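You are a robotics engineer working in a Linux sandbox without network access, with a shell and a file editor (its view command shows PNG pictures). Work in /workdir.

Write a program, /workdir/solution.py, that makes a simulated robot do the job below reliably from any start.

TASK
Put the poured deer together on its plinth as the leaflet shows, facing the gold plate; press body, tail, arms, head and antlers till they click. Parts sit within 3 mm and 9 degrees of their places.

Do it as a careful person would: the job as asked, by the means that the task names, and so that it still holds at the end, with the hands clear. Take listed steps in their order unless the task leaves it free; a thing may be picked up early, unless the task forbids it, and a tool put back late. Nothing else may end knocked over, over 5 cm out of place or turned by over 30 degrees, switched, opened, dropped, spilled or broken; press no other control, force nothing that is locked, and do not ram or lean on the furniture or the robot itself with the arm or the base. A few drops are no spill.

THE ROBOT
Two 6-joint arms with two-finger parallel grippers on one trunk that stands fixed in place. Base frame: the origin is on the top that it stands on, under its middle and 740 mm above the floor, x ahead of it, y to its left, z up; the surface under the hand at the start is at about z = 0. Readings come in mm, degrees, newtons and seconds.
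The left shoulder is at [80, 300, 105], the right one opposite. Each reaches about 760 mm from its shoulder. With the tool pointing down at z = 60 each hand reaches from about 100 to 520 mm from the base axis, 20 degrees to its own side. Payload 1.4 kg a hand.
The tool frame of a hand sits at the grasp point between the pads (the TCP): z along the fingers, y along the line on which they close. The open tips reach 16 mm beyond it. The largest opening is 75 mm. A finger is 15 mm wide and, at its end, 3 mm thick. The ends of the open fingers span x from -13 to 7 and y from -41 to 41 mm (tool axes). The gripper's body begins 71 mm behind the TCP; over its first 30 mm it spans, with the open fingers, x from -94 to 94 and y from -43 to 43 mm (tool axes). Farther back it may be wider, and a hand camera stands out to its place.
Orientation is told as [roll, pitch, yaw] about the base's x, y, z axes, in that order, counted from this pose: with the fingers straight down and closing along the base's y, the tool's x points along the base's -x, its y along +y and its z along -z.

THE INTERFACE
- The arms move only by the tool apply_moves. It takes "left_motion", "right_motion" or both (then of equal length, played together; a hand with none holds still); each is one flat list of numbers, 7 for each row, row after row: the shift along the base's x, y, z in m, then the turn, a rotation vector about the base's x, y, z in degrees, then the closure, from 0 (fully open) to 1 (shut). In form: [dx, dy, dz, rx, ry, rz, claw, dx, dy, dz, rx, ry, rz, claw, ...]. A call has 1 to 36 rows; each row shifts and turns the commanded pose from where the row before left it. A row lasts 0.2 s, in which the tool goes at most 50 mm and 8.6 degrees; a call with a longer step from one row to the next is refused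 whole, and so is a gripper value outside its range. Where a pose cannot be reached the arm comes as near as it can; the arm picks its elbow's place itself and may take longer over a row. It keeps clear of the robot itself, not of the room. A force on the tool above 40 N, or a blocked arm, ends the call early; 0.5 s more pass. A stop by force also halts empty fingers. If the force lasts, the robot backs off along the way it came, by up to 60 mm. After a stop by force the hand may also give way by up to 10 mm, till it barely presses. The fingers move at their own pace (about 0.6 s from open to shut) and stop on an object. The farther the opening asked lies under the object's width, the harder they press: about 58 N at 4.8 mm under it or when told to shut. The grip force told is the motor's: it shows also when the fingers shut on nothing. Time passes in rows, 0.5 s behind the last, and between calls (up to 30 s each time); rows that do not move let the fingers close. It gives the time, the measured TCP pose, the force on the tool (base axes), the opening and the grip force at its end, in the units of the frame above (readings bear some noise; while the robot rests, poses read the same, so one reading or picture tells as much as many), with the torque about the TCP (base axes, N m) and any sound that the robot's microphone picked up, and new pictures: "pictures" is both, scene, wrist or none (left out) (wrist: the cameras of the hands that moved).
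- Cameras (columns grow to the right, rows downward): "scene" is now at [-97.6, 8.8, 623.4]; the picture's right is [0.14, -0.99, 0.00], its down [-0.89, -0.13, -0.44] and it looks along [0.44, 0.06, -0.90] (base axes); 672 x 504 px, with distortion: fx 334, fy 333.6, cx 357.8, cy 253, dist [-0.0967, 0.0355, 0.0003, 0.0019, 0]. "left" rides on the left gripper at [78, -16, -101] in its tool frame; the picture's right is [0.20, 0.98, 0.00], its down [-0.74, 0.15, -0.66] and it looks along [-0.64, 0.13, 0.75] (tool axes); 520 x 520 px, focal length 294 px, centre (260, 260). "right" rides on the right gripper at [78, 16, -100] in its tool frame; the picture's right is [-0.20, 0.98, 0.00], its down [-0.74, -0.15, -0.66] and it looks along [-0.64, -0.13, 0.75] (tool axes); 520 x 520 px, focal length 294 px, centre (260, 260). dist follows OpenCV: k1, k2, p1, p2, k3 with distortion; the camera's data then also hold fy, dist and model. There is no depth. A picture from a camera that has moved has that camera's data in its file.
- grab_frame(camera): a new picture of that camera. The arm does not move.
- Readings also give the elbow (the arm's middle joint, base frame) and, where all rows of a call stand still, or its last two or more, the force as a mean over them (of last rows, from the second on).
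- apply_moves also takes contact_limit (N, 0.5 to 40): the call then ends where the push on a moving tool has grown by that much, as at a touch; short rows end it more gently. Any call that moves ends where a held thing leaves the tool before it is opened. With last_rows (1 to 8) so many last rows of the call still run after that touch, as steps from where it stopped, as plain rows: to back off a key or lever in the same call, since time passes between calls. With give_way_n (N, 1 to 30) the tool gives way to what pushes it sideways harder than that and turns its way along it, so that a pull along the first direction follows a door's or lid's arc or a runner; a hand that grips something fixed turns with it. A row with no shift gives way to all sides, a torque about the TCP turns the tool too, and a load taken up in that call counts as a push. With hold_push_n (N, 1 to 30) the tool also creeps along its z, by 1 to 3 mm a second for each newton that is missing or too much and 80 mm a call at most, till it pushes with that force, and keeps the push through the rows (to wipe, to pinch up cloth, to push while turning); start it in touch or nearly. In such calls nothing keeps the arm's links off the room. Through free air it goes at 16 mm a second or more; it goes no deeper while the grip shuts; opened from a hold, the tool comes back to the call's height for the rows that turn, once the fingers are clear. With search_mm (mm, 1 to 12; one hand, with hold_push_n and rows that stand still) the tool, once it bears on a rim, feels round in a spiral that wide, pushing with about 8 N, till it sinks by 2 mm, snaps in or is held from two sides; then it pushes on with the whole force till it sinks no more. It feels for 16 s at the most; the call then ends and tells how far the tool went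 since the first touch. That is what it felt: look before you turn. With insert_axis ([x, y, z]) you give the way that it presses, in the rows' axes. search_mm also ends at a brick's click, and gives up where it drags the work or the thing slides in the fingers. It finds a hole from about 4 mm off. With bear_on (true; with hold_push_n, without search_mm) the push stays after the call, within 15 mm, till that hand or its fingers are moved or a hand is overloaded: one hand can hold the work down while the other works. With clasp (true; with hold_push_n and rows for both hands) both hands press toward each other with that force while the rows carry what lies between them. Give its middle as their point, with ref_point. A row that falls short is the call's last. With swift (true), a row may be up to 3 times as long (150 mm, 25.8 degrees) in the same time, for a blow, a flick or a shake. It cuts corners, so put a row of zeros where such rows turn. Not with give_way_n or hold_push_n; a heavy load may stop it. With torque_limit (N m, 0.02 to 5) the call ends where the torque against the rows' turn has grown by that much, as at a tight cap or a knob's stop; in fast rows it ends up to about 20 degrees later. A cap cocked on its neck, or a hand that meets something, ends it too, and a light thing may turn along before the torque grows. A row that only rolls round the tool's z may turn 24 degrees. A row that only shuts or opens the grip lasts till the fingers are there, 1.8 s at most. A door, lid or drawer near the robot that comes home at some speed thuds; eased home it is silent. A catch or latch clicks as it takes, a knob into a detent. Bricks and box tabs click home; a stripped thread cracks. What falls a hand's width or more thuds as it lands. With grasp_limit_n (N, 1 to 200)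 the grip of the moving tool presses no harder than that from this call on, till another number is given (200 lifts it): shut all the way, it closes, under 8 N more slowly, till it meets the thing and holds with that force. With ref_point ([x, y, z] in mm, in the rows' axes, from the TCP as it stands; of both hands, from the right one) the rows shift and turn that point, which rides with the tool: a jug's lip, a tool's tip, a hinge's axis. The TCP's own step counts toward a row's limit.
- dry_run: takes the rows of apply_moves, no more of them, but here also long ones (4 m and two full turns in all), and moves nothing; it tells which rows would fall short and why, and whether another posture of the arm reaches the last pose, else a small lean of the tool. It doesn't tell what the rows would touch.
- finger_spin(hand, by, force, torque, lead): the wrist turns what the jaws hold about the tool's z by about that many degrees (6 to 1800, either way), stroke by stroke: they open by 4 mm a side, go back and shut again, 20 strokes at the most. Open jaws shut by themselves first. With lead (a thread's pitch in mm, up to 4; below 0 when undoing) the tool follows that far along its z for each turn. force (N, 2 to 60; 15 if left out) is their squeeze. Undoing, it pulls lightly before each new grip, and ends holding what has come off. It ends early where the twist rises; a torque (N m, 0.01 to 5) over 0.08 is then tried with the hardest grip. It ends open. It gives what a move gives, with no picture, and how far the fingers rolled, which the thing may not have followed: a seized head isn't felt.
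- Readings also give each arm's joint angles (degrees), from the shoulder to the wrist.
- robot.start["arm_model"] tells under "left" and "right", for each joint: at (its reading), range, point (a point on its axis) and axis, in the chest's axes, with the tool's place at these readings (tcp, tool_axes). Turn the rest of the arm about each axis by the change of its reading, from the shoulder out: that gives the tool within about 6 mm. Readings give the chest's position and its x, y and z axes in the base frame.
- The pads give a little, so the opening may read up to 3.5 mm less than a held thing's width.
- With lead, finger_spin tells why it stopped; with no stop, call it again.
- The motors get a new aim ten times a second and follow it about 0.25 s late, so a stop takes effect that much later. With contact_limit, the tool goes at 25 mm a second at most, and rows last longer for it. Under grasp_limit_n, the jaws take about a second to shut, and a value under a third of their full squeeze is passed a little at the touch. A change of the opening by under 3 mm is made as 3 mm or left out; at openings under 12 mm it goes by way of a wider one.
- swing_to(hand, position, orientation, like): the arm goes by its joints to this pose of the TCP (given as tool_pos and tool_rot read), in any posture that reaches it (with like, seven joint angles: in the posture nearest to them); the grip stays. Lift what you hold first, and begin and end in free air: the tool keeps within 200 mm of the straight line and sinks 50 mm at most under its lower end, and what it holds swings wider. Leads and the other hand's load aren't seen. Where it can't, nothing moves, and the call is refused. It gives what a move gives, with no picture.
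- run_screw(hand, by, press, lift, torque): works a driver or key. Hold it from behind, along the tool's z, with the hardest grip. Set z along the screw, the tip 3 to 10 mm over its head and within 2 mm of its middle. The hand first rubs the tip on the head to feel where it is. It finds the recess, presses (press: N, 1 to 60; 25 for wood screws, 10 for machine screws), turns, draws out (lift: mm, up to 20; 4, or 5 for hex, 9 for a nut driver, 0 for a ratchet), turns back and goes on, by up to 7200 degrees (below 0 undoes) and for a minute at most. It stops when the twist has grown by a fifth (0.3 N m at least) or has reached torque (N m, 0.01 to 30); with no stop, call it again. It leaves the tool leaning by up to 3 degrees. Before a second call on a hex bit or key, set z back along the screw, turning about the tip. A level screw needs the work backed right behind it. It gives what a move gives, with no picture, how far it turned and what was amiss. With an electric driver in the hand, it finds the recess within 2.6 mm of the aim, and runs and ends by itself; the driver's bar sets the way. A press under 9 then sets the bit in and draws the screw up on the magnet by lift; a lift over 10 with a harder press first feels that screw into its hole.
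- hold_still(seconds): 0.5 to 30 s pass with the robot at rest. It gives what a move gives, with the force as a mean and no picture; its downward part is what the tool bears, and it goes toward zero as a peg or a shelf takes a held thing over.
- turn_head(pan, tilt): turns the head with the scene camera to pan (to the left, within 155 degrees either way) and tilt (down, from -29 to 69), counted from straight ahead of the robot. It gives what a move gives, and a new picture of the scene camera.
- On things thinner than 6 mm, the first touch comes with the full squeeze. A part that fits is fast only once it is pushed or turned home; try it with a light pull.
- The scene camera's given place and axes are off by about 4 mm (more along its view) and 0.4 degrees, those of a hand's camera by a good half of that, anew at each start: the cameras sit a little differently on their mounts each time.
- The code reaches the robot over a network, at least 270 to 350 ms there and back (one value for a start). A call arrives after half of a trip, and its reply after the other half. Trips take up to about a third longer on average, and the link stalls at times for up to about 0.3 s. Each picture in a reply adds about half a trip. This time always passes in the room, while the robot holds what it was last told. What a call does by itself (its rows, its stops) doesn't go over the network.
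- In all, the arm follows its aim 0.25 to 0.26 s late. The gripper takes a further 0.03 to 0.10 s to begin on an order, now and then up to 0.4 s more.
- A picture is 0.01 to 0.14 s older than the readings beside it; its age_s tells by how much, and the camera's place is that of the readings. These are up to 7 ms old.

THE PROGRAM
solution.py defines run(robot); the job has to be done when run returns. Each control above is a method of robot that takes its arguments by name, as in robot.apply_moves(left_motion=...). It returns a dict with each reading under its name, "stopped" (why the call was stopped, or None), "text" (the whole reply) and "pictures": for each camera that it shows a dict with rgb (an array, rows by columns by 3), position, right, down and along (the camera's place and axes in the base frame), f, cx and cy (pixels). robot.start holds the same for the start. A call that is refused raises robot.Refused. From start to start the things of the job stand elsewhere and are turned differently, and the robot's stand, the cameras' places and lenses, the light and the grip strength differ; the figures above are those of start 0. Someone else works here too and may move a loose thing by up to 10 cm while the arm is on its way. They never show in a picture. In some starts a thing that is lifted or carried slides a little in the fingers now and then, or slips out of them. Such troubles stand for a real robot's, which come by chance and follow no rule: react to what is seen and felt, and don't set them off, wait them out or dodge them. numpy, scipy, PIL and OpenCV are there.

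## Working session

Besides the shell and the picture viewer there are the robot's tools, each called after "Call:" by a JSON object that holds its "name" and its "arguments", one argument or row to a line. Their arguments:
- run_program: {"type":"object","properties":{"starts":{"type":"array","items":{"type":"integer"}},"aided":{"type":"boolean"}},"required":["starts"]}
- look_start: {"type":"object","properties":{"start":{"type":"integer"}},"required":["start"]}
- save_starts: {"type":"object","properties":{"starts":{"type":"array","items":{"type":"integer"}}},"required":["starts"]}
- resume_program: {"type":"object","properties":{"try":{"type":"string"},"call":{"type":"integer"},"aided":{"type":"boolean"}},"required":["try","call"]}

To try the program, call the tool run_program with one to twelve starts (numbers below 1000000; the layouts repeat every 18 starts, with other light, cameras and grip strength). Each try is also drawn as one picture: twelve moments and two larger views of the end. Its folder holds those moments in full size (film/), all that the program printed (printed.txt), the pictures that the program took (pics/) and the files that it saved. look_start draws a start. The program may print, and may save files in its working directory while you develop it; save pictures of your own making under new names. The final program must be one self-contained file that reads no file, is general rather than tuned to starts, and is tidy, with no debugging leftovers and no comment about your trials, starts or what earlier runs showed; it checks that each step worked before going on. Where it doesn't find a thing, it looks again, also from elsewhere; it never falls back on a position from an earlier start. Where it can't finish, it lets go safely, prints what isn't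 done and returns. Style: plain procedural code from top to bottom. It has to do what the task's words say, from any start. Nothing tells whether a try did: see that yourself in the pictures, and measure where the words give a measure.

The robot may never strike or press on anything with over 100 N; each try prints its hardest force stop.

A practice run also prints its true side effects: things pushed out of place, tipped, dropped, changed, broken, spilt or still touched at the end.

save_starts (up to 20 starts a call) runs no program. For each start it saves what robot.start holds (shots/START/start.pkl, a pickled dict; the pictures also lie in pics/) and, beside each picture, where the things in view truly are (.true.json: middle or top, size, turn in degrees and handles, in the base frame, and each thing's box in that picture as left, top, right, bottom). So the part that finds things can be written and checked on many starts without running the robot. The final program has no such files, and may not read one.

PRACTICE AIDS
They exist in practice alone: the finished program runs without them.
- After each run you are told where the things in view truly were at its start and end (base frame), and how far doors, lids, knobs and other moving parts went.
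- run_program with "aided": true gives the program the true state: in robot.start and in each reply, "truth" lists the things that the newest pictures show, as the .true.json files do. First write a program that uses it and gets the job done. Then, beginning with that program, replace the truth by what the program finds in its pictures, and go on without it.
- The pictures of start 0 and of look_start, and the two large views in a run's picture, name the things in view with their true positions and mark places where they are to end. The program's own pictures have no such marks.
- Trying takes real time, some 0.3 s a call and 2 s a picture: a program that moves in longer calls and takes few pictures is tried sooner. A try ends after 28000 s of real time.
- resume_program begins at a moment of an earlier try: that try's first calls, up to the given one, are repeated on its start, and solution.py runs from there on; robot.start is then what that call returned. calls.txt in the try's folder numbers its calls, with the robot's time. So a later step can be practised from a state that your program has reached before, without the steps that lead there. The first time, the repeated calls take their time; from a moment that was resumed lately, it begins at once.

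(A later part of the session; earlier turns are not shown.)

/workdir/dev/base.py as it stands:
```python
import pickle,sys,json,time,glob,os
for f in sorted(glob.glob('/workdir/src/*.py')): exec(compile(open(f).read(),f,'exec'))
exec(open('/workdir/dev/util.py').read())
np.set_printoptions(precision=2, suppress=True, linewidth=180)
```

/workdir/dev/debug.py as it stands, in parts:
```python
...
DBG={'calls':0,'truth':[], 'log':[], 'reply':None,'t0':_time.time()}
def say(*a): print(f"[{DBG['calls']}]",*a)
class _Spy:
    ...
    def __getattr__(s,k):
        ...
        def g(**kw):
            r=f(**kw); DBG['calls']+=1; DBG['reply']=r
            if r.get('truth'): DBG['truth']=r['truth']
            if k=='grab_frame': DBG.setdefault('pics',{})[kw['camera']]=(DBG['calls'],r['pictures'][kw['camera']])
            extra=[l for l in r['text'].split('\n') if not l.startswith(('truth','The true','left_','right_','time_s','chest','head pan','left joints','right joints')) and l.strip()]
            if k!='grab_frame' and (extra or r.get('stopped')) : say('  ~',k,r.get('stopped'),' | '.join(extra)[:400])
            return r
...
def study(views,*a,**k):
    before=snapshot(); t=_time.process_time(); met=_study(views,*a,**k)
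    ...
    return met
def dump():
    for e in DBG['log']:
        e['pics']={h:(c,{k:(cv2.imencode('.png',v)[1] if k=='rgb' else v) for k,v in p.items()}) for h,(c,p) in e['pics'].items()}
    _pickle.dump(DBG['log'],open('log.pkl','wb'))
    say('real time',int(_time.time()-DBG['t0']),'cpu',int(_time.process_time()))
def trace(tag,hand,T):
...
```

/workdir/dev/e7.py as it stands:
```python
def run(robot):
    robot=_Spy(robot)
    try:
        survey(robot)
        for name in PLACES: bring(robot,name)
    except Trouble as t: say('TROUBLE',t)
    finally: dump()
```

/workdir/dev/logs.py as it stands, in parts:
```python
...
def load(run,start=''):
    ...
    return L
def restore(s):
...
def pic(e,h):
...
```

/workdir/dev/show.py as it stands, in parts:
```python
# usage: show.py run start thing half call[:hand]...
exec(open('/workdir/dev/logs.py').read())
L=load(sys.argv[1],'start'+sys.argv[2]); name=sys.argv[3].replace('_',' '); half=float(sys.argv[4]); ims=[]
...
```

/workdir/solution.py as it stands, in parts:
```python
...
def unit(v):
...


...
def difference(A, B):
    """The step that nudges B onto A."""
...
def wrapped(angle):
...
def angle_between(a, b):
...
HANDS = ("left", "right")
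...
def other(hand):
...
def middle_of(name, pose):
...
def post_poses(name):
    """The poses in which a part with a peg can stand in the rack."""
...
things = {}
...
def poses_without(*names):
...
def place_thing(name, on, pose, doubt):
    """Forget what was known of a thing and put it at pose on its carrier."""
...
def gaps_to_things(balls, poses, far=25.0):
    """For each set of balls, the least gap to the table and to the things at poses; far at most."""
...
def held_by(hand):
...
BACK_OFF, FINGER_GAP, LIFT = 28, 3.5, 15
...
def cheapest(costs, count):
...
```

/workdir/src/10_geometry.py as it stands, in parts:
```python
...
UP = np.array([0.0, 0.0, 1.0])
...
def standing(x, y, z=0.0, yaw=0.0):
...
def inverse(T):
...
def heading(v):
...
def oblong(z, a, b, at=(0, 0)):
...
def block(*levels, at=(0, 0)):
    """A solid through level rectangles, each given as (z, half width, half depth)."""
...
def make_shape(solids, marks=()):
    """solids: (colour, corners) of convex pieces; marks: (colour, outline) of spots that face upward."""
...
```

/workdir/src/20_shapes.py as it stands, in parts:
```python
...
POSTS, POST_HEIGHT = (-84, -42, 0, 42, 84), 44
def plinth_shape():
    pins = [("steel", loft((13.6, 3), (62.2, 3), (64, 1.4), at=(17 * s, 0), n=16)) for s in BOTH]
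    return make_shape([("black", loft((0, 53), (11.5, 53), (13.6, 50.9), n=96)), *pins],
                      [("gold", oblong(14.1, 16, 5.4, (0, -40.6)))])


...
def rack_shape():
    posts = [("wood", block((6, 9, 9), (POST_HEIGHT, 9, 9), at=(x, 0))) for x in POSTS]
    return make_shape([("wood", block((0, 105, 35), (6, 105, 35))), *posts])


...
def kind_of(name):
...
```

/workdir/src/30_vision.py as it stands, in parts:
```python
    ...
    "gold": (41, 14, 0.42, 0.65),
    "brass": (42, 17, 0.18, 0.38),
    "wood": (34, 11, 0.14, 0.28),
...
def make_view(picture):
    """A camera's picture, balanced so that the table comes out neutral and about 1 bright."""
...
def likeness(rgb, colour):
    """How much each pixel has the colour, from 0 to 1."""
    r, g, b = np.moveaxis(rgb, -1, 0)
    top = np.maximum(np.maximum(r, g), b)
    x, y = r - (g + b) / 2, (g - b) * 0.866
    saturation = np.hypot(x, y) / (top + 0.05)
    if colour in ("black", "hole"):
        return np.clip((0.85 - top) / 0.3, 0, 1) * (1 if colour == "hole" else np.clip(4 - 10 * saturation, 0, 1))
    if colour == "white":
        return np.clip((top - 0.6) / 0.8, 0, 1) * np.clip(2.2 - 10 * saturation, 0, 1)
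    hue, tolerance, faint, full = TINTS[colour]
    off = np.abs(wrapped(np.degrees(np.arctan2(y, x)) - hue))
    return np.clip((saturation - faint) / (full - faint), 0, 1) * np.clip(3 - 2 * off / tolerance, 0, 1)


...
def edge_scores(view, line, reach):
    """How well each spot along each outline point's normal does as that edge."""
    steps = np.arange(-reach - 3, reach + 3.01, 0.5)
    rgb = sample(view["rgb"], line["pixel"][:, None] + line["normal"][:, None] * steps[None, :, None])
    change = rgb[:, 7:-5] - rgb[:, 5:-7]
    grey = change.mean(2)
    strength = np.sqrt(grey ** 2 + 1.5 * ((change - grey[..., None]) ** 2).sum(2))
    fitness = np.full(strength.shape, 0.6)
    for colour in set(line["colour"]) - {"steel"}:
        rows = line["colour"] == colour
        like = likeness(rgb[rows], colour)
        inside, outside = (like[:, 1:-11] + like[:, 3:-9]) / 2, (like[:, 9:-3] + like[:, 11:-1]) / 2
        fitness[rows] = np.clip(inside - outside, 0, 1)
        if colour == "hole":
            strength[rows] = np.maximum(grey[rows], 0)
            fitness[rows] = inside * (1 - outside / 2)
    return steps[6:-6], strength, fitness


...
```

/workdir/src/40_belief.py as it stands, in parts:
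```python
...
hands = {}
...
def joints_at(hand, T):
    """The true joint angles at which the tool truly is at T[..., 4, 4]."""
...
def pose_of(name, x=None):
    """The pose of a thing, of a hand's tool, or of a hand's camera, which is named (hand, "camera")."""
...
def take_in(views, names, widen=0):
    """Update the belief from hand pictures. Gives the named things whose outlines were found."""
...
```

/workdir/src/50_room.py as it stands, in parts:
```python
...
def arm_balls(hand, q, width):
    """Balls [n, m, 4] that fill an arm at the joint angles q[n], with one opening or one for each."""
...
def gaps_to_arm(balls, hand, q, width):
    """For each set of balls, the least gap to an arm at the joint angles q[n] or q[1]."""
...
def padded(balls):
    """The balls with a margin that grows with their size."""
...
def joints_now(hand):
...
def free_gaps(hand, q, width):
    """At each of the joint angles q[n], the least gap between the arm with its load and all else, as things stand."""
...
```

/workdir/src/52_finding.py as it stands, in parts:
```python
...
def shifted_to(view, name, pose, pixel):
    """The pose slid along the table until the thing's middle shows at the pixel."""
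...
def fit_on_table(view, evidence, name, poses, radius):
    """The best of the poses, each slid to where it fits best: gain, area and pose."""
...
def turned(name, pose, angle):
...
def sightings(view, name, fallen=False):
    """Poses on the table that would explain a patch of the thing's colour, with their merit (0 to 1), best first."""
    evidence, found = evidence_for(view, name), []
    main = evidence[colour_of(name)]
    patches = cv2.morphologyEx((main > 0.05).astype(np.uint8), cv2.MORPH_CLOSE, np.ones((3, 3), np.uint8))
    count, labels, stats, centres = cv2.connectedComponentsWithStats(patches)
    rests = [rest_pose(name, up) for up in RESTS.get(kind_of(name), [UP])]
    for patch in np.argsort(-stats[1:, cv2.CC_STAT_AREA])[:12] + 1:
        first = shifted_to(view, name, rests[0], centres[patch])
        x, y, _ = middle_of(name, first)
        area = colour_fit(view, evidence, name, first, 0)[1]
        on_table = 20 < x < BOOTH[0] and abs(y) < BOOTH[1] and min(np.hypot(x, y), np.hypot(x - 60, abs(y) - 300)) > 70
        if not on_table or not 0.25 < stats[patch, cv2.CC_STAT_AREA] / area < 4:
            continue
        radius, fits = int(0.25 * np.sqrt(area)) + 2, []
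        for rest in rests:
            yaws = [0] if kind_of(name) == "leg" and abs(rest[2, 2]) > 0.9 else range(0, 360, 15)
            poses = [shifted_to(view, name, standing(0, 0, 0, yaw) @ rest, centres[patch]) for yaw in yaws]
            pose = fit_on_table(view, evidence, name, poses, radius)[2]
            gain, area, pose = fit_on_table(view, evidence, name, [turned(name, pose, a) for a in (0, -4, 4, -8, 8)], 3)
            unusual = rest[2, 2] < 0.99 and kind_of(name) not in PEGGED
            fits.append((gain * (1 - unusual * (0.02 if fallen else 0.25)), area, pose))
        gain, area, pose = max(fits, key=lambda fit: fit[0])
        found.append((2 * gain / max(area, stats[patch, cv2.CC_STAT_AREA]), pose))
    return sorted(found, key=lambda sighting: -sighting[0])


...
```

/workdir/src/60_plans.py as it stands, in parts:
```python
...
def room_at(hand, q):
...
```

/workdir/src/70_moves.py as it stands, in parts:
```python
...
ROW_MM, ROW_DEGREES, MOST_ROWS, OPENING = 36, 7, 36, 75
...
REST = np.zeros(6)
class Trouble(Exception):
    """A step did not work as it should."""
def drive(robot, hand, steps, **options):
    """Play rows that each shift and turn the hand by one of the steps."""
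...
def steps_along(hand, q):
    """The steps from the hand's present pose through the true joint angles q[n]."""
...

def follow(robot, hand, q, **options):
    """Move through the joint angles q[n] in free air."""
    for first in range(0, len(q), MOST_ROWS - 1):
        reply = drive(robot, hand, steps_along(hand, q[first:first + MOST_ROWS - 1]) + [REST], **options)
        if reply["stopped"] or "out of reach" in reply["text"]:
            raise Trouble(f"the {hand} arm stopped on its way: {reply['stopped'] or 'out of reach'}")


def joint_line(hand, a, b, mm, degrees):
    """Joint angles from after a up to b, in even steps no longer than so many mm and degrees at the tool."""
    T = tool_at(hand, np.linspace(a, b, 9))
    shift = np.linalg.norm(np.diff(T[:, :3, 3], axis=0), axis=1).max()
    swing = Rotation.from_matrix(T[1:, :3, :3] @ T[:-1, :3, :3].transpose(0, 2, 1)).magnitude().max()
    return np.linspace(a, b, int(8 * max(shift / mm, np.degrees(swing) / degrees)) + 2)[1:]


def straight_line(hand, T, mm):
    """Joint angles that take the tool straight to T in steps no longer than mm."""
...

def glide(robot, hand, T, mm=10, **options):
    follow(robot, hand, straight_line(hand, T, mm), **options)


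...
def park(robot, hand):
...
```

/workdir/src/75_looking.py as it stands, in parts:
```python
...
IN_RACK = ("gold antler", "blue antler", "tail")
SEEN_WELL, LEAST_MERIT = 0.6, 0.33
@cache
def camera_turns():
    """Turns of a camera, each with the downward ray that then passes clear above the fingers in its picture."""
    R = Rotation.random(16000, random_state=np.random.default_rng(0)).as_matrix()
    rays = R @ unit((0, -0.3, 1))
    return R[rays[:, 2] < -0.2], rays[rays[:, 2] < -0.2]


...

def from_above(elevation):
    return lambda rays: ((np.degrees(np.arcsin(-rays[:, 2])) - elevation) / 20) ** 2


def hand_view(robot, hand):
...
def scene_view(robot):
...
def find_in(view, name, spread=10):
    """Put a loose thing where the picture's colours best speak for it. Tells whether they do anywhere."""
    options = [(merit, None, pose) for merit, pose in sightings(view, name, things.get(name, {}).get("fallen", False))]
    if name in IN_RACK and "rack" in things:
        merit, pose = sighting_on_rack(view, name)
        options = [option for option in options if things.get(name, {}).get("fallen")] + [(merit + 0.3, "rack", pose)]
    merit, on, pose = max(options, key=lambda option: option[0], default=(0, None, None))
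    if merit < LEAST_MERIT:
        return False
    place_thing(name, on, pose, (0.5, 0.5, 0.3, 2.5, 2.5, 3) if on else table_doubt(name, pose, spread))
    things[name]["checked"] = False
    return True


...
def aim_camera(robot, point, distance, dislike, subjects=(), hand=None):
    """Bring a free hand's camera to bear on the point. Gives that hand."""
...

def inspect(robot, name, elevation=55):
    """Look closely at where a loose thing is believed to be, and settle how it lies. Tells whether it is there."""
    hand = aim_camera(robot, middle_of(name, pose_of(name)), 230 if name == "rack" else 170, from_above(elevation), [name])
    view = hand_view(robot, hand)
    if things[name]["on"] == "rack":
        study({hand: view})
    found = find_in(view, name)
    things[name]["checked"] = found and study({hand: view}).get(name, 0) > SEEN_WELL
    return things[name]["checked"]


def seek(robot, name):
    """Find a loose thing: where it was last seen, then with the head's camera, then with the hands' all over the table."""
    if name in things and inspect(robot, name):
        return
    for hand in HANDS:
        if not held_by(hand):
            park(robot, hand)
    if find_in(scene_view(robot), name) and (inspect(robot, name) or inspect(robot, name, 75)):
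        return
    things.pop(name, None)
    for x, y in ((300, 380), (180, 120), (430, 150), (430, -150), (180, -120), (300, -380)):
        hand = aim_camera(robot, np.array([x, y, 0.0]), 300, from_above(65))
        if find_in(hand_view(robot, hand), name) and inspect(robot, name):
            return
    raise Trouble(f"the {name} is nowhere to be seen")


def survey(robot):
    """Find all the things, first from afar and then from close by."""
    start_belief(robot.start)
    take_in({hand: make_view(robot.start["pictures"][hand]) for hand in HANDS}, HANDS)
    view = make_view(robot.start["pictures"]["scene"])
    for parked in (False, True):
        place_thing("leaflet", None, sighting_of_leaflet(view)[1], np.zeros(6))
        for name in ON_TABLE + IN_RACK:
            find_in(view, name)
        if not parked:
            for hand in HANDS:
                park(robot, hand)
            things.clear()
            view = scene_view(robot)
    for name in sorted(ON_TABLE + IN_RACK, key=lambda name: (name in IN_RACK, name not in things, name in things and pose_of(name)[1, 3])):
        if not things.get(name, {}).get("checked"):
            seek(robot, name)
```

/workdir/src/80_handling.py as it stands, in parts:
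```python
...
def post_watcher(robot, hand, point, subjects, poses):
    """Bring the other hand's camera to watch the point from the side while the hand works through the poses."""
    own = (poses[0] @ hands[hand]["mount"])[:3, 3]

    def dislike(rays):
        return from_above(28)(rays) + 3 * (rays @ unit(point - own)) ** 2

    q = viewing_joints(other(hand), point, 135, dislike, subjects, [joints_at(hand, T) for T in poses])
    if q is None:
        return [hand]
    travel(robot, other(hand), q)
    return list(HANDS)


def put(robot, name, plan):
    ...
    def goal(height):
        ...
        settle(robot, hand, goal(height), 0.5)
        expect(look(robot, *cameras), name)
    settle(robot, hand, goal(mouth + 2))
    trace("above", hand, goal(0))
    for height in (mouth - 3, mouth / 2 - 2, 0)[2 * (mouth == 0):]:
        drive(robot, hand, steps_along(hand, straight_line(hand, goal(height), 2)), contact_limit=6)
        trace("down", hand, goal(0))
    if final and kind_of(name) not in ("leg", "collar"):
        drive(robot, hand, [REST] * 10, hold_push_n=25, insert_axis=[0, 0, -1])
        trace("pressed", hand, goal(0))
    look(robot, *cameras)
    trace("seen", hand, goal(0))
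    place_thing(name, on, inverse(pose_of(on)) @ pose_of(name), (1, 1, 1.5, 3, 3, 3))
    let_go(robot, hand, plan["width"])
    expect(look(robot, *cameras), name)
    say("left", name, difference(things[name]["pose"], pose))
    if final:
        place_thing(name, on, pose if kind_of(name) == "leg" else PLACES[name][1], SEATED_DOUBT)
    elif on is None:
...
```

View /workdir/view/a.png

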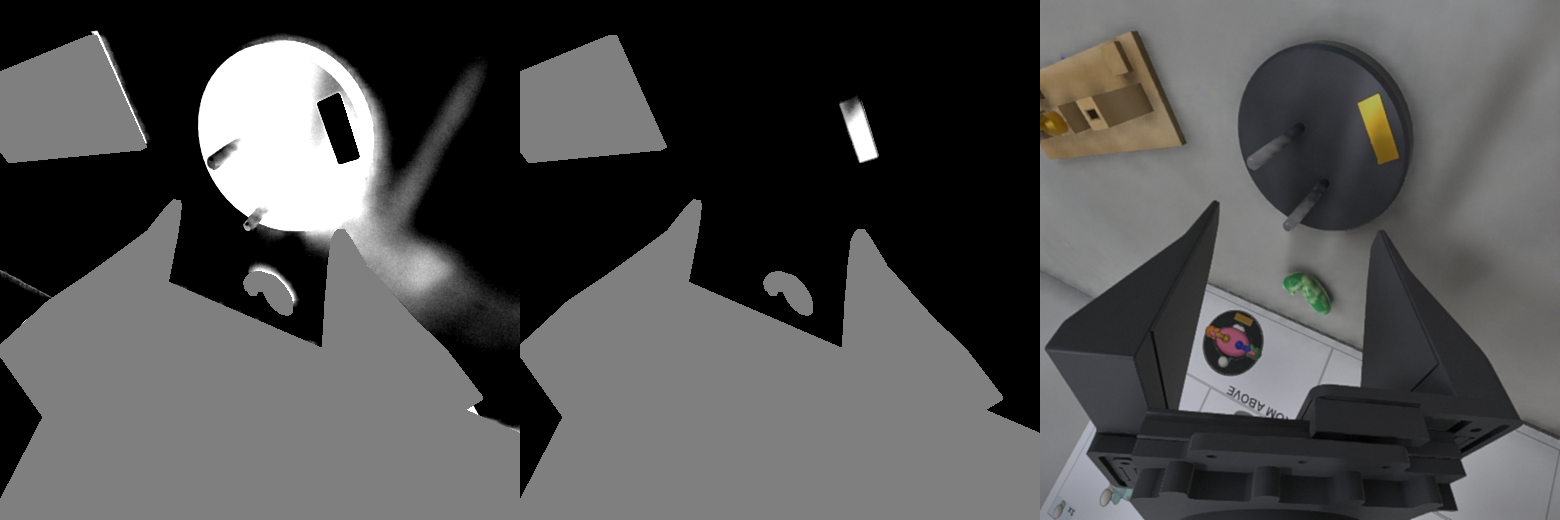

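```bash
cd /workdir; python - <<'EOF'
def sub(p,a,b):
    s=open(p).read(); assert a in s,(p,a); open(p,'w').write(s.replace(a,b))
sub('src/52_finding.py','''            yaws = [0] if kind_of(name) == "leg" and abs(rest[2, 2]) > 0.9 else range(0, 360, 15)
            poses = [shifted_to(view, name, standing(0, 0, 0, yaw) @ rest, centres[patch]) for yaw in yaws]
            pose = fit_on_table(view, evidence, name, poses, radius)[2]
            gain, area, pose = fit_on_table(view, evidence, name, [turned(name, pose, a) for a in (0, -4, 4, -8, 8)], 3)
''','''            pose = shifted_to(view, name, rest, centres[patch])
            for angles, within in ((range(0, 360, 60), 2 * radius), (range(0, 360, 15), radius), ((0, -4, 4, -8, 8), 3)):
                round_about = kind_of(name) == "leg" and abs(rest[2, 2]) > 0.9
                poses = [pose] if round_about else [turned(name, pose, angle) for angle in angles]
                gain, area, pose = fit_on_table(view, evidence, name, poses, within)
''')
sub('src/52_finding.py','''found.append((2 * gain / max(area, stats[patch, cv2.CC_STAT_AREA]), pose))''','''found.append((2 * gain / max(area, (area + stats[patch, cv2.CC_STAT_AREA]) / 2), pose))''')
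sub('src/30_vision.py','''        if colour == "hole":
            strength[rows]''','''        if colour == "white":
            pale = likeness(2.2 * rgb[rows], colour)
            fitness[rows] = np.maximum(fitness[rows], 0.6 * np.minimum(pale[:, 1:-11], pale[:, 3:-9]))
        if colour == "hole":
            strength[rows]''')
sub('src/20_shapes.py','''[("gold", oblong(14.1''','''[("brass", oblong(14.1''')
sub('src/30_vision.py','''"brass": (42, 17, 0.18, 0.38)''','''"brass": (44, 20, 0.16, 0.34)''')
sub('src/20_shapes.py','''    return make_shape([("wood", block((0, 105, 35), (6, 105, 35))), *posts])''','''    return make_shape([("wood", block((0, 105, 35), (6, 105, 35))), *posts],
                      [("hole", oblong(POST_HEIGHT, 5.2, 2.7, (x, 0))) for x in POSTS])''')
sub('dev/debug.py',"            if r.get('truth')","            DBG.setdefault('moves',[]).append((DBG['calls'],k,kw,{a:b for a,b in r.items() if a not in ('pictures',)}))\n            if r.get('truth')")
sub('dev/debug.py',"    say('real time'","    _pickle.dump(DBG['moves'],open('moves.pkl','wb'))\n    say('real time'")
EOF
cat > dev/t6.py <<'EOF'
exec(open('/workdir/dev/logs.py').read())
L=load(12,'start4'); e=[e for e in L if e['call']==16][-1]; restore(e['before']); v=make_view(pic(e,'left')); v['pose']=pose_of(('left','camera'))
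t=time.time(); print([(m,heading(P[:3,0]),P[:2,3]) for m,P in sightings(v,'plinth')],time.time()-t)
e=[e for e in L if e['call']==170][-1]; restore(e['before']); print(take_in({'right':make_view(pic(e,'right'))},['tail','rack']))
e=[e for e in L if e['call']==134][-1]; restore(e['after']); hand='left'; partner='right'
point=pose_of('body')[:3,3]-3*UP
R, rays = (np.repeat(column, 3, axis=0) for column in camera_turns()); far = np.tile((1, 1.25, 1.6), len(rays) // 3)
cameras = np.tile(np.eye(4), (len(rays), 1, 1)); cameras[:, :3, :3], cameras[:, :3, 3] = R, point - rays * 135 * far[:, None]
q = joints_at(hand, cameras @ inverse(hands[hand]["mount"])); ok=room_at(hand,q)>6; print(ok.sum(),len(ok)); q=q[ok]; rays=rays[ok]; far=far[ok]
balls = padded(arm_balls(hand, q, 40)); g1=free_gaps(hand,q,40); g2=gaps_to_arm(balls,partner,joints_now(partner)[None],30)
el=np.degrees(np.arcsin(-rays[:,2]))
for f in (1,1.25,1.6):
    print(f,[( int(((far==f)&(el//15==k)).sum()), int(((far==f)&(el//15==k)&(g1>14)).sum()), int(((far==f)&(el//15==k)&(g1>14)&(g2>20)).sum())) for k in range(6)])
EOF
python dev/t6.py
```

```text
[(np.float64(0.8551731133091311), np.float64(-146.0), array([292.25,  69.65]))] 0.2733931541442871
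{'tail': (np.float64(0.8541666666666666), 48), 'rack': (np.float64(0.9097744360902256), 133)}
3432 19263
1 [(48, 0, 0), (267, 0, 0), (322, 0, 0), (358, 0, 0), (266, 0, 0), (80, 0, 0)]
1.25 [(38, 0, 0), (240, 0, 0), (299, 0, 0), (312, 0, 0), (212, 0, 0), (66, 0, 0)]
1.6 [(33, 0, 0), (201, 11, 9), (260, 25, 16), (255, 30, 18), (137, 1, 0), (38, 0, 0)]
```

```bash
cd /workdir; cat > dev/ed.py <<'EOF'
def sub(p,a,b):
    p='/workdir/'+p; s=open(p).read(); assert a in s,(p,a); open(p,'w').write(s.replace(a,b))
def between(p,a,b,new):
    p='/workdir/'+p; s=open(p).read(); i=s.index(a); j=s.index(b,i) if b else len(s); open(p,'w').write(s[:i]+new+s[j:])
EOF
python - <<'EOF'
exec(open('/workdir/dev/ed.py').read())
between('src/75_looking.py','@cache\ndef camera_turns','def from_above','''@cache
def view_candidates(aside):
    """Turns of a camera, each with a downward ray that passes above the fingers in its picture, and a distance factor."""
    chance, count = np.random.default_rng(0), 60000
    R = Rotation.random(count, random_state=chance).as_matrix()
    spots = np.c_[chance.uniform((-0.55, -0.3), (0.55, 0), (count, 2)) * aside + (0, -0.33), np.ones(count)]
    rays = np.einsum("nij,nj->ni", R, spots / np.linalg.norm(spots, axis=1, keepdims=True))
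    down = rays[:, 2] < -0.2
    return R[down], rays[down], chance.uniform(1, 1.8, down.sum())


def viewing_joints(hand, point, distance, dislike, subjects=(), partner_at=()):
    """Joint angles at which a hand's camera has a free view of the point, from a direction that is little disliked."""
    R, rays, far = view_candidates(len(partner_at) > 0)
    cameras = np.tile(np.eye(4), (len(rays), 1, 1))
    cameras[:, :3, :3], cameras[:, :3, 3] = R, point - rays * distance * far[:, None]
    q = joints_at(hand, cameras @ inverse(hands[hand]["mount"]))
    room, partner = room_at(hand, q), other(hand)
    costs = dislike(rays) + 2.5 * far + np.abs(q - joints_now(hand)).max(1) / 200 - np.minimum(room, 20) / 40
    order = cheapest(np.where(room > 6, costs, np.inf), 2400)
    for some in (order[i:i + 200] for i in range(0, len(order), 200)):
        some = some[free_gaps(hand, q[some], hands[hand]["width"]) > 14]
        if not len(some):
            continue
        balls = padded(arm_balls(hand, q[some], hands[hand]["width"]))
        sight = point - rays[some, None] * np.arange(24, 130, 5)[:, None]
        sight = np.concatenate([sight, np.full(sight.shape[:2] + (1,), 3.0)], -1)
        gaps = gaps_to_things(sight, poses_without(*subjects))
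        gaps = np.minimum(gaps, gaps_to_arm(sight, partner, joints_now(partner)[None], hands[partner]["width"]))
        for angles in partner_at:
            gaps = np.minimum(gaps, gaps_to_arm(balls, partner, angles[None], hands[partner]["width"] + 2 * FINGER_GAP) - 16)
        if (gaps > 0).any():
            return q[some[np.argmax(gaps > 0)]]
    return None


''')
between('src/75_looking.py','def inspect(','def survey','''def inspect(robot, name):
    """Look closely at where a loose thing is believed to be, until two views agree on how it lies. Tells whether they do."""
    rays = []

    def dislike(options):
        return from_above(55)(options) + sum(4 * np.maximum(options @ ray - 0.6, 0) for ray in rays)

    for _ in range(4):
        before, point = pose_of(name), middle_of(name, pose_of(name))
        hand = aim_camera(robot, point, 220 if name == "rack" else 165, dislike, [name])
        view = hand_view(robot, hand)
        rays.append(unit(point - view["pose"][:3, 3]))
        if things[name]["on"] == "rack":
            study({hand: view})
        if not find_in(view, name):
            if len(rays) > 1:
                break
        elif study({hand: view}).get(name, 0) > SEEN_WELL and lie_alike(name, before, pose_of(name)):
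            return True
    return False


def lie_alike(name, a, b):
    step = difference(a, b)
    if kind_of(name) == "leg":
        step[3:] = angle_between(a[:3, 2], b[:3, 2])
    if name == "rack":
        step[5] = wrapped(2 * step[5]) / 2
    return np.linalg.norm(step[:3]) < 30 and np.linalg.norm(step[3:]) < 25


def seek(robot, name):
    """Find a loose thing: where it was last seen, then with the head's camera, then with the hands' all over the table."""
    if name in IN_RACK and name not in things and "rack" in things:
        place_thing(name, "rack", post_poses(name)[4], np.full(6, 100))
    if name in things and inspect(robot, name):
        return
    for hand in HANDS:
        if not held_by(hand):
            park(robot, hand)
    if find_in(scene_view(robot), name) and inspect(robot, name):
        return
    things.pop(name, None)
    for x, y in ((300, 380), (180, 120), (430, 150), (430, -150), (180, -120), (300, -380)):
        hand = aim_camera(robot, np.array([x, y, 0.0]), 300, from_above(65))
        if find_in(hand_view(robot, hand), name) and inspect(robot, name):
            return
    raise Trouble(f"the {name} is nowhere to be seen")


''')
sub('src/75_looking.py','''        if not things.get(name, {}).get("checked"):
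            seek(robot, name)''','''        seek(robot, name)''')
sub('src/75_looking.py','''    things[name]["checked"] = False\n''','')
sub('src/75_looking.py','''options = [option for option in options if things.get(name, {}).get("fallen")] + [(merit + 0.3, "rack", pose)]''','''options = [option for option in options if things.get(name, {}).get("fallen")] + [(merit + 0.45, "rack", pose)]''')
sub('src/75_looking.py','post_poses(name)[4], np.full(6, 100))','post_poses(name)[4], np.ones(6))')
between('src/70_moves.py','def follow','def joint_line','''def follow(robot, hand, q):
    """Move through the joint angles q[n] in free air."""
    while len(q):
        reply = drive(robot, hand, steps_along(hand, q[:MOST_ROWS - 1]) + [REST])
        if "left the tool" in reply["text"] and not held_by(hand):
            q = q[np.abs(q[:MOST_ROWS - 1] - joints_now(hand)).sum(1).argmin():]
        elif reply["stopped"] or "out of reach" in reply["text"]:
            raise Trouble(f"the {hand} arm stopped on its way: {reply['stopped'] or 'out of reach'}")
        else:
            q = q[MOST_ROWS - 1:]


''')
sub('src/70_moves.py','''def glide(robot, hand, T, mm=10, **options):
    follow(robot, hand, straight_line(hand, T, mm), **options)''','''def glide(robot, hand, T, mm=10):
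    follow(robot, hand, straight_line(hand, T, mm))''')
sub('src/80_handling.py','''        drive(robot, hand, [REST] * 10, hold_push_n=25, insert_axis=[0, 0, -1])
        trace("pressed", hand, goal(0))
''','''        for force in (6, 10, 15, 20, 25, 30):
            reply = drive(robot, hand, [REST] * 5, hold_push_n=force, insert_axis=[0, 0, -1])
            trace(f"pressed {force}", hand, goal(0))
            if "heard" in reply["text"]:
                break
        drive(robot, hand, [REST])
        trace("rest", hand, goal(0))
''')
sub('src/80_handling.py','point, 135, dislike','point, 150, dislike')
sub('dev/debug.py',"say('  ~',k,r.get('stopped'),' | '.join(extra)[:400])","say('  ~',' | '.join(extra)[:200])")
EOF
cat src/*.py dev/debug.py dev/e7.py > solution.py
```

```text
(no output)
```

Call:
{"name": "run_program", "arguments": {
  "starts": [0,4],
  "aided": true
}}

```text
start 0: the program ran to its end; ended at 274 s after 126 calls; force stops 0; side effects: none; picture: runs/013_start0/film.png
truly, at the start (base frame, mm): figure plinth middle [196.0, 44.0, 32.0], turned -109.0 degrees; deer leg middle [153.0, 228.0, 18.0], turned 179.0 degrees; deer leg middle [285.0, 173.0, 18.0], turned 28.0 degrees; bell collar middle [494.0, -184.0, 6.0], turned 89.0 degrees; deer body middle [345.0, 87.0, 37.0], turned -157.0 degrees; deer head middle [310.0, 409.0, 23.0], turned -176.0 degrees; deer tail middle [348.0, -90.0, 51.0], turned -91.0 degrees; deer arm middle [168.0, -120.0, 10.0], turned -53.0 degrees; antler middle [337.0, -48.0, 61.0], turned 179.0 degrees; deer arm middle [391.0, -327.0, 10.0], turned 111.0 degrees; antler middle [336.0, -174.0, 61.0], turned -1.0 degrees; deer leaflet middle [577.0, 189.0, 133.0], turned -79.0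 degrees; figure parts rack middle [344.0, -90.0, 22.0], turned -91.0 degrees
truly, at the end (base frame, mm): figure plinth middle [196.0, 44.0, 32.0], turned -109.0 degrees; deer leg middle [201.0, 60.0, 32.0], turned 103.0 degrees; deer leg middle [190.0, 27.0, 32.0], turned -79.0 degrees; bell collar middle [494.0, -184.0, 6.0], turned 89.0 degrees; deer body middle [345.0, 87.0, 37.0], turned -157.0 degrees; deer head middle [310.0, 409.0, 23.0], turned -176.0 degrees; deer arm middle [168.0, -120.0, 10.0], turned -53.0 degrees; antler middle [337.0, -48.0, 61.0], turned 179.0 degrees; deer arm middle [391.0, -327.0, 10.0], turned 111.0 degrees; antler middle [336.0, -174.0, 61.0], turned -1.0 degrees; figure parts rack middle [344.0, -90.0, 22.0], turned -91.0 degrees; deer leaflet middle [577.0, 189.0, 133.0], turned -79.0 degrees
 file:0.84 0.5s
[61] look lr rack:0.90 plin:0.80 body:0.86 file:0.91 sele:1.00 orar:1.00 blan:1.00 tail:0.81 goan:0.98 left:0.83 head:0.88 1.3s
[69] look lr rack:0.88 plin:0.80 body:0.83 file:0.90 sele:0.99 orar:0.93 blan:0.97 tail:0.81 goan:0.96 left:0.82 head:0.86 1.3s
[75] above [-0.1 -0.3 52.2 -0.2  0.2  0.1] F [-0.2, -0.5, -0.3] w 30.0
[76] down [-0.8  1.3 49.6  0.2 -0.3 -0.1] F [0.4, 1.0, 0.2] w 30.0
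[77] down [ 1.   0.2 22.5  0.3  0.  -0.3] F [0.1, -0.3, 0.3] w 30.0
[78] down [-0.   0.1  0.3  0.3 -0.   0.1] F [0.3, -0.2, 2.4] w 30.0
[80] look lr rack:0.89 plin:0.69 body:0.83 file:0.69 sele:0.99 tail:0.81 goan:0.96 left:0.89 head:0.92 1.3s
[80] seen [ 0.   0.1  0.2  0.2 -0.   0.1] F None w None
[84] look lr rack:0.83 plin:0.72 body:0.89 file:0.84 sele:0.90 blan:0.97 tail:0.81 goan:0.96 left:0.88 right:0.85 head:0.89 1.6s
[84] left first leg [-0.5 -0.4  0.  -0.8  0.9 -0.1]
[84] plan second leg left to plinth 0.2
[88] look l plin:0.93 body:0.98 file:0.98 sele:1.00 left:0.87 0.6s
[90] look l plin:0.89 body:0.83 file:1.00 sele:0.97 left:0.75 0.5s
[95] look l plin:0.90 body:0.83 file:1.00 sele:0.97 left:0.52 0.5s
[100] look l plin:0.88 body:0.93 file:0.97 sele:0.99 0.3s
[100] plan second leg left to plinth 0.0
[102] look l rack:1.00 plin:0.93 file:1.00 sele:0.93 orar:1.00 0.3s
[106] look lr rack:0.80 plin:0.89 file:0.96 sele:0.90 orar:0.79 right:0.83 body:0.90 blan:0.88 goan:0.92 1.0s
[111] look lr rack:0.81 plin:0.88 file:0.98 sele:0.91 orar:0.86 right:0.84 body:0.87 blan:0.88 goan:0.96 1.5s
[117] above [-0.5  0.6 51.9  0.2 -0.2 -0.4] F [-0.6, 1.0, -0.9] w 29.6
[118] down [-0.1 -1.  49.9 -0.3 -0.   0.2] F [1.3, -2.4, 1.9] w 29.6
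[119]   ~ stopped in row 6 (left hand): the force on the tool changed by as much as was asked; the commanded pose now lies on the row's line, as far along as the tool got
[119] down [-0.4  1.1 51.6 -0.4 -0.   0.2] F [0.8, -0.4, 0.6] w 29.6
[120]   ~ stopped in row 4 (left hand): the force on the tool changed by as much as was asked; the commanded pose now lies on the row's line, as far along as the tool got
[120] down [-1.1  1.3 51.5 -0.4 -0.   0.1] F [-0.4, -0.3, -0.2] w 29.6
[122] look lr rack:0.79 plin:0.87 file:0.96 sele:0.86 orar:0.85 right:0.79 body:0.82 blan:0.87 goan:1.00 1.6s
[122] seen [ 0.9 -0.8 51.5 -0.6 -0.2  0.2] F None w None
[126] look lr rack:0.79 plin:0.81 file:0.77 orar:0.84 left:0.89 right:0.85 body:0.83 blan:0.89 goan:0.96 3.2s
[126] TROUBLE the second leg is not where it should be
[126] real time 212 cpu 64

start 4: the program ran to its end; ended at 194 s after 74 calls; force stops 0; side effects: none; picture: runs/013_start4/film.png
truly, at the start (base frame, mm): figure plinth middle [297.0, 70.0, 32.0], turned -147.0 degrees; deer leg middle [205.0, 260.0, 18.0], turned -176.0 degrees; deer leg middle [297.0, 230.0, 18.0], turned 80.0 degrees; bell collar middle [158.0, -118.0, 6.0], turned -125.0 degrees; deer body middle [128.0, 47.0, 37.0], turned 87.0 degrees; deer head middle [125.0, 178.0, 23.0], turned -167.0 degrees; deer tail middle [323.0, -149.0, 51.0], turned -72.0 degrees; deer arm middle [394.0, -333.0, 10.0], turned -81.0 degrees; antler middle [299.0, -113.0, 61.0], turned -162.0 degrees; deer arm middle [425.0, 74.0, 10.0], turned -63.0 degrees; antler middle [338.0, -233.0, 61.0], turned 18.0 degrees; figure parts rack middle [319.0, -150.0, 22.0], turned -72.0 degrees; deer leaflet middle [582.0, 111.0, 133.0], turned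 -90.0 degrees
truly, at the end (base frame, mm): figure plinth middle [297.0, 70.0, 32.0], turned -147.0 degrees; deer leg middle [311.0, 79.0, 32.0], turned 35.0 degrees; deer leg middle [297.0, 230.0, 18.0], turned 80.0 degrees; bell collar middle [158.0, -118.0, 6.0], turned -125.0 degrees; deer body middle [128.0, 47.0, 37.0], turned 87.0 degrees; deer head middle [125.0, 178.0, 23.0], turned -167.0 degrees; deer tail middle [323.0, -149.0, 51.0], turned -72.0 degrees; deer arm middle [394.0, -333.0, 10.0], turned -81.0 degrees; antler middle [299.0, -113.0, 61.0], turned -162.0 degrees; deer arm middle [425.0, 74.0, 10.0], turned -63.0 degrees; antler middle [338.0, -233.0, 61.0], turned 18.0 degrees; figure parts rack middle [319.0, -150.0, 22.0], turned -72.0 degrees; deer leaflet middle [582.0, 111.0, 133.0], turned -90.0 degrees
[5] look r orar:1.00 right:0.94 0.2s
[7] look r rack:0.88 goan:0.96 blan:0.98 tail:0.74 right:0.93 0.5s
[9] look r rack:0.71 body:0.80 coll:0.95 goan:0.90 right:0.91 0.5s
[12] look l body:0.97 coll:0.88 left:0.92 1.5s
[14] look l grar:0.96 left:0.93 0.2s
[16] look l plin:0.93 sele:0.95 grar:0.90 left:0.90 0.3s
[18] look l plin:0.96 body:0.88 head:0.89 file:1.00 sele:1.00 left:0.95 0.5s
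[20] look l plin:0.62 body:0.96 head:0.59 file:1.00 left:0.82 0.4s
[22] look l plin:0.95 body:0.96 head:0.65 file:0.97 sele:0.97 left:0.81 0.7s
[24] look l plin:0.79 sele:0.96 grar:0.90 left:0.89 0.3s
[26] look l head:0.60 file:0.98 sele:0.95 left:0.97 0.5s
[29] look r rack:0.93 orar:1.00 blan:1.00 right:0.96 0.3s
[29] look r rack:0.93 orar:1.00 blan:1.00 right:0.96 0.7s
[31] look r rack:0.86 goan:0.95 blan:1.00 tail:0.87 right:0.96 0.4s
[31] look r rack:0.84 goan:0.93 blan:1.00 tail:0.87 right:0.96 0.3s
[33] look r rack:0.89 grar:1.00 goan:0.99 blan:0.97 tail:0.89 right:0.94 0.4s
[33] look r rack:0.88 grar:1.00 goan:0.97 blan:0.97 tail:0.92 right:0.94 0.4s
[33] plan first leg left to plinth 0.8
[37] look l plin:1.00 head:0.48 file:1.00 sele:0.94 left:0.88 0.4s
[39] look l plin:0.87 file:0.95 left:0.82 0.5s
[42] look l file:0.97 0.5s
[46] look l file:1.00 0.4s
[46] plan first leg left to plinth 0.1
[48] look l plin:0.99 file:0.94 sele:0.98 grar:0.94 tail:0.85 0.8s
[54] look lr rack:0.73 plin:0.95 file:0.95 sele:0.98 grar:0.96 goan:0.84 tail:0.71 right:0.78 2.2s
[59] look lr rack:0.75 plin:0.95 file:0.95 sele:0.95 grar:0.98 goan:0.88 tail:0.71 right:0.78 2.0s
[65] above [-0.3  0.  52.   0.1 -0.   0.1] F [0.1, -0.6, 0.4] w 29.0
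[66] down [-0.7 -0.3 50.  -0.1 -0.1  0.1] F [0.4, -1.3, 0.7] w 29.0
[67] down [ 0.8 -0.8 30.5 -0.5 -0.6 -0.3] F [-0.5, -1.0, -1.3] w 29.0
[68] down [ 0.8 -0.8 30.4 -0.5 -0.6 -0.3] F [0.0, -0.2, -0.1] w 29.0
[70] look lr rack:0.67 plin:0.95 file:0.94 sele:1.00 grar:1.00 goan:0.82 tail:0.79 right:0.77 2.2s
[70] seen [-0.4  0.4 30.4 -0.4 -0.6 -0.4] F None w None
[74] look lr rack:0.73 plin:0.93 sele:1.00 grar:0.99 goan:0.80 tail:0.81 left:0.78 right:0.76 3.8s
[74] TROUBLE the first leg is not where it should be
[74] real time 156 cpu 55
```

```bash
cd /workdir; cat > dev/t7.py <<'EOF'
exec(open('/workdir/dev/logs.py').read())
L=load(12,'start0'); print([(e['call'],[t['centre'][:2] for t in e['truth'] if 'plinth' in t['name']]) for e in L][:14])
M=pickle.load(open('runs/013_start4/moves.pkl','rb'))
for c,k,kw,r in M:
    if c in (67,68): print(c,k,{a:(np.reshape(b,(-1,7))[[0,-1]]*[1000,1000,1000,1,1,1,1] if 'motion' in a else b) for a,b in kw.items()},len(kw['left_motion'])//7,r['stopped'],r['text'][:600])
EOF
python dev/t7.py; head -12 runs/012_start0/printed.txt
```

```text
[(5, [[196.0, 44.0]]), (7, [[196.0, 44.0]]), (9, [[196.0, 44.0]]), (11, [[196.0, 44.0]]), (14, [[196.0, 44.0]]), (18, [[196.0, 44.0]]), (20, [[196.0, 44.0]]), (22, [[196.0, 44.0]]), (24, [[196.0, 44.0]]), (26, [[196.0, 44.0]]), (29, [[196.0, 44.0]]), (29, [[196.0, 44.0]]), (31, [[196.0, 44.0]]), (31, [[196.0, 44.0]])]
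67 apply_moves {'left_motion': array([[ 0.04,  0.01, -1.92,  0.01,  0.01, -0.  ,  1.  ],
       [ 0.04,  0.01, -1.92,  0.01,  0.01, -0.  ,  1.  ]]), 'contact_limit': 6} 14 None time_s: 182.6
left_tool_pos: [308.8, 75.4, 76.8]
left_tool_rot: [0.6, 14.1, -147.8]
left_force: [-0.5, -1.0, -1.3]
left_torque: [-0.03, -0.03, 0.02]
left_grip_width: 29.0
left_grip_force: 32.4
left_joint angles: [56.4, 12.1, 0.0, 105.8, 61.1, 104.1, -91.5]
left_elbow: [102.0, 236.8, 362.9]
right_tool_pos: [363.1, 15.5, 94.4]
right_tool_rot: [65.2, 28.2, -18.1]
right_force: [-1.0, 0.0, -0.6]
right_torque: [0.0, 0.0, 0.01]
right_grip_width: 74.9
right_grip_force: 0.0
right_joint angles: [24.8, 20.8, 0.0, 125.8, -18.5, 36.9, 88.6]
right_elbow: [162.9, -252.0, 351.9]
left joints allow a turn about
68 apply_moves {'left_motion': array([[-0.06,  0.04, -1.91,  0.03,  0.04,  0.02,  1.  ],
       [-0.06,  0.04, -1.91,  0.03,  0.04,  0.02,  1.  ]]), 'contact_limit': 6} 16 None time_s: 186.6
left_tool_pos: [308.8, 75.4, 76.7]
left_tool_rot: [0.6, 14.1, -147.8]
left_force: [0.0, -0.2, -0.1]
left_torque: [-0.02, 0.04, -0.05]
left_grip_width: 29.0
left_grip_force: 32.6
left_joint angles: [56.4, 12.1, 0.0, 105.9, 61.1, 104.1, -91.5]
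left_elbow: [102.0, 236.8, 362.9]
right_tool_pos: [363.1, 15.5, 94.3]
right_tool_rot: [65.2, 28.2, -18.1]
right_force: [-0.9, 0.2, 0.4]
right_torque: [-0.03, 0.02, -0.02]
right_grip_width: 74.9
right_grip_force: 0.1
right_joint angles: [24.8, 20.8, 0.0, 125.8, -18.5, 36.9, 88.6]
right_elbow: [162.9, -252.0, 351.9]
left joints allow a turn abo
[5] look r coll:0.79 grar:0.96 right:0.98 0.2s
[7] look r coll:0.97 grar:0.95 right:0.97 0.2s
[9] look r rack:0.99 plin:0.96 orar:0.93 blan:0.46 right:0.97 0.5s
[11] look r rack:0.80 plin:0.90 coll:0.98 blan:0.83 tail:0.71 right:0.94 0.5s
[14] look l plin:0.55 body:0.91 orar:0.99 left:0.88 0.4s
[18] look l plin:0.91 body:1.00 sele:0.74 orar:1.00 left:0.84 0.4s
[20] look l rack:0.79 body:0.99 sele:0.97 left:0.89 0.6s
[22] look l body:0.93 head:1.00 sele:1.00 left:0.93 0.2s
[24] look l file:1.00 left:0.96 0.3s
[26] look l head:0.94 left:0.94 0.3s
[29] look r rack:0.80 coll:0.98 blan:0.96 tail:0.80 right:0.96 0.4s
[29] look r rack:0.81 coll:1.00 blan:1.00 tail:0.82 right:0.96 0.4s
```

View /workdir/runs/012_start0/film.png

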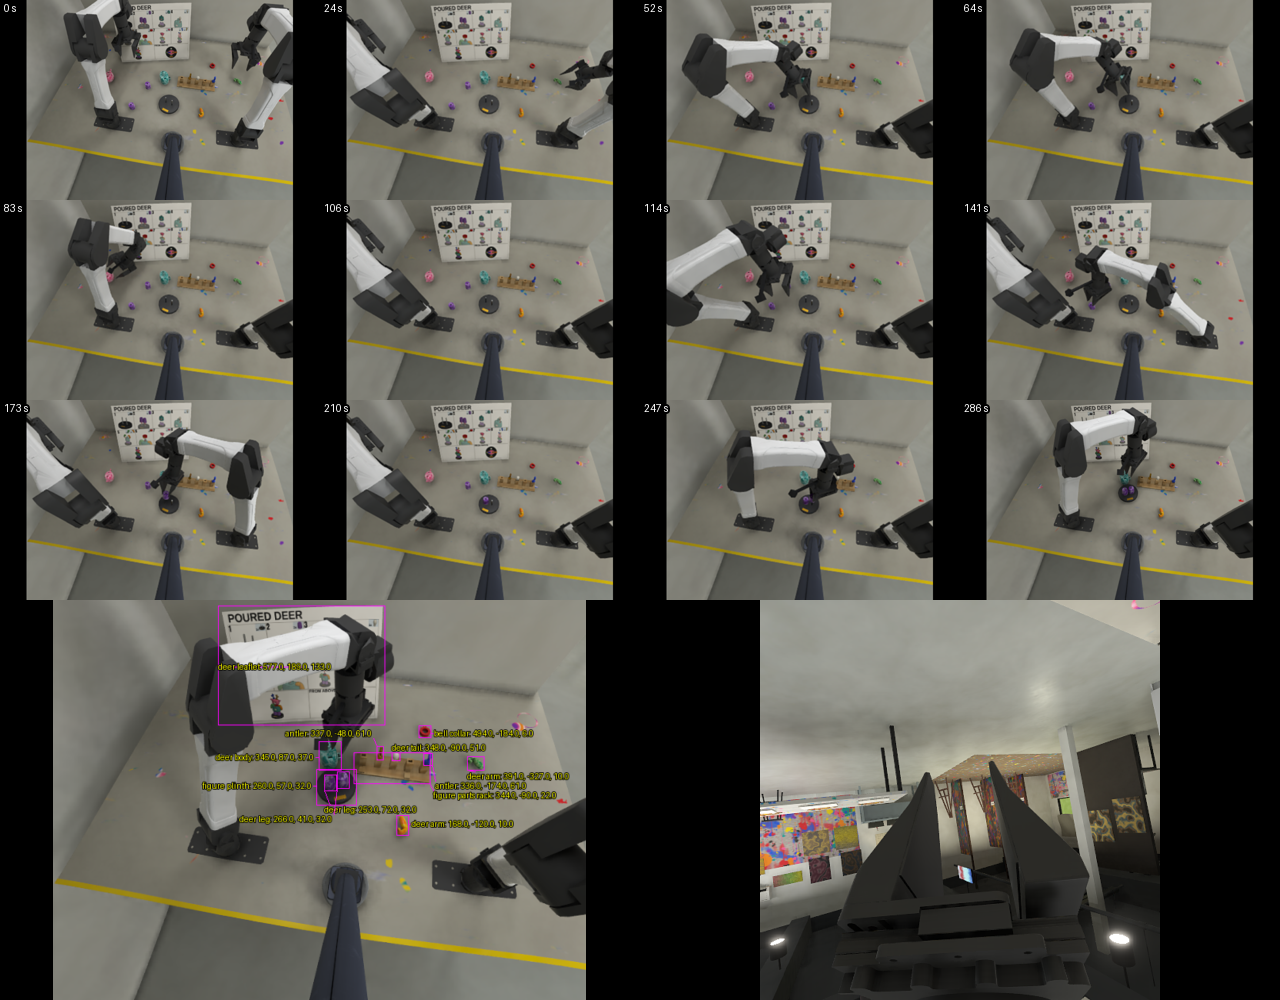

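```bash
cd /workdir; cat > dev/t7.py <<'EOF'
exec(open('/workdir/dev/logs.py').read())
M=pickle.load(open('runs/013_start4/moves.pkl','rb'))
for c,k,kw,r in M:
    if c in (67,68): print(c,r['text'][480:],[k for k in r])
EOF
python dev/t7.py; grep -n "^6[5-9]" runs/013_start4/calls.txt;  python dev/show.py 13 4 plinth 90 59 70; cp view/a.png view/b.png; python dev/show.py 13 0 second_leg 50 111 122 126
```

```text
67 t angles: [24.8, 20.8, 0.0, 125.8, -18.5, 36.9, 88.6]
right_elbow: [162.9, -252.0, 351.9]
left joints allow a turn about the tool's z of: [20.0, 0.0]
chest position: [0.1, 0.0, 105.1]
chest axes: [[1.0, 0.0, 0.0], [0.0, 1.0, 0.0], [0.0, 0.0, 1.0]]
head pan, tilt: [-2.3, 57.1] ['stopped', 'text', 'time_s', 'left_tool_pos', 'left_tool_rot', 'left_force', 'left_torque', 'left_grip_width', 'left_grip_force', 'left_joint angles', 'left_elbow', 'right_tool_pos', 'right_tool_rot', 'right_force', 'right_torque', 'right_grip_width', 'right_grip_force', 'right_joint angles', 'right_elbow', "left joints allow a turn about the tool's z of", 'chest position', 'chest axes', 'head pan, tilt', 'truth']
68 int angles: [24.8, 20.8, 0.0, 125.8, -18.5, 36.9, 88.6]
right_elbow: [162.9, -252.0, 351.9]
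left joints allow a turn about the tool's z of: [20.0, 0.0]
chest position: [0.1, 0.0, 105.1]
chest axes: [[1.0, 0.0, 0.0], [0.0, 1.0, 0.0], [0.0, 0.0, 1.0]]
head pan, tilt: [-2.3, 57.1] ['stopped', 'text', 'time_s', 'left_tool_pos', 'left_tool_rot', 'left_force', 'left_torque', 'left_grip_width', 'left_grip_force', 'left_joint angles', 'left_elbow', 'right_tool_pos', 'right_tool_rot', 'right_force', 'right_torque', 'right_grip_width', 'right_grip_force', 'right_joint angles', 'right_elbow', "left joints allow a turn about the tool's z of", 'chest position', 'chest axes', 'head pan, tilt', 'truth']
65:65 177.4 s apply_moves
66:66 178.9 s apply_moves
67:67 182.6 s apply_moves
68:68 186.6 s apply_moves
69:69 187.0 s grab_frame
```

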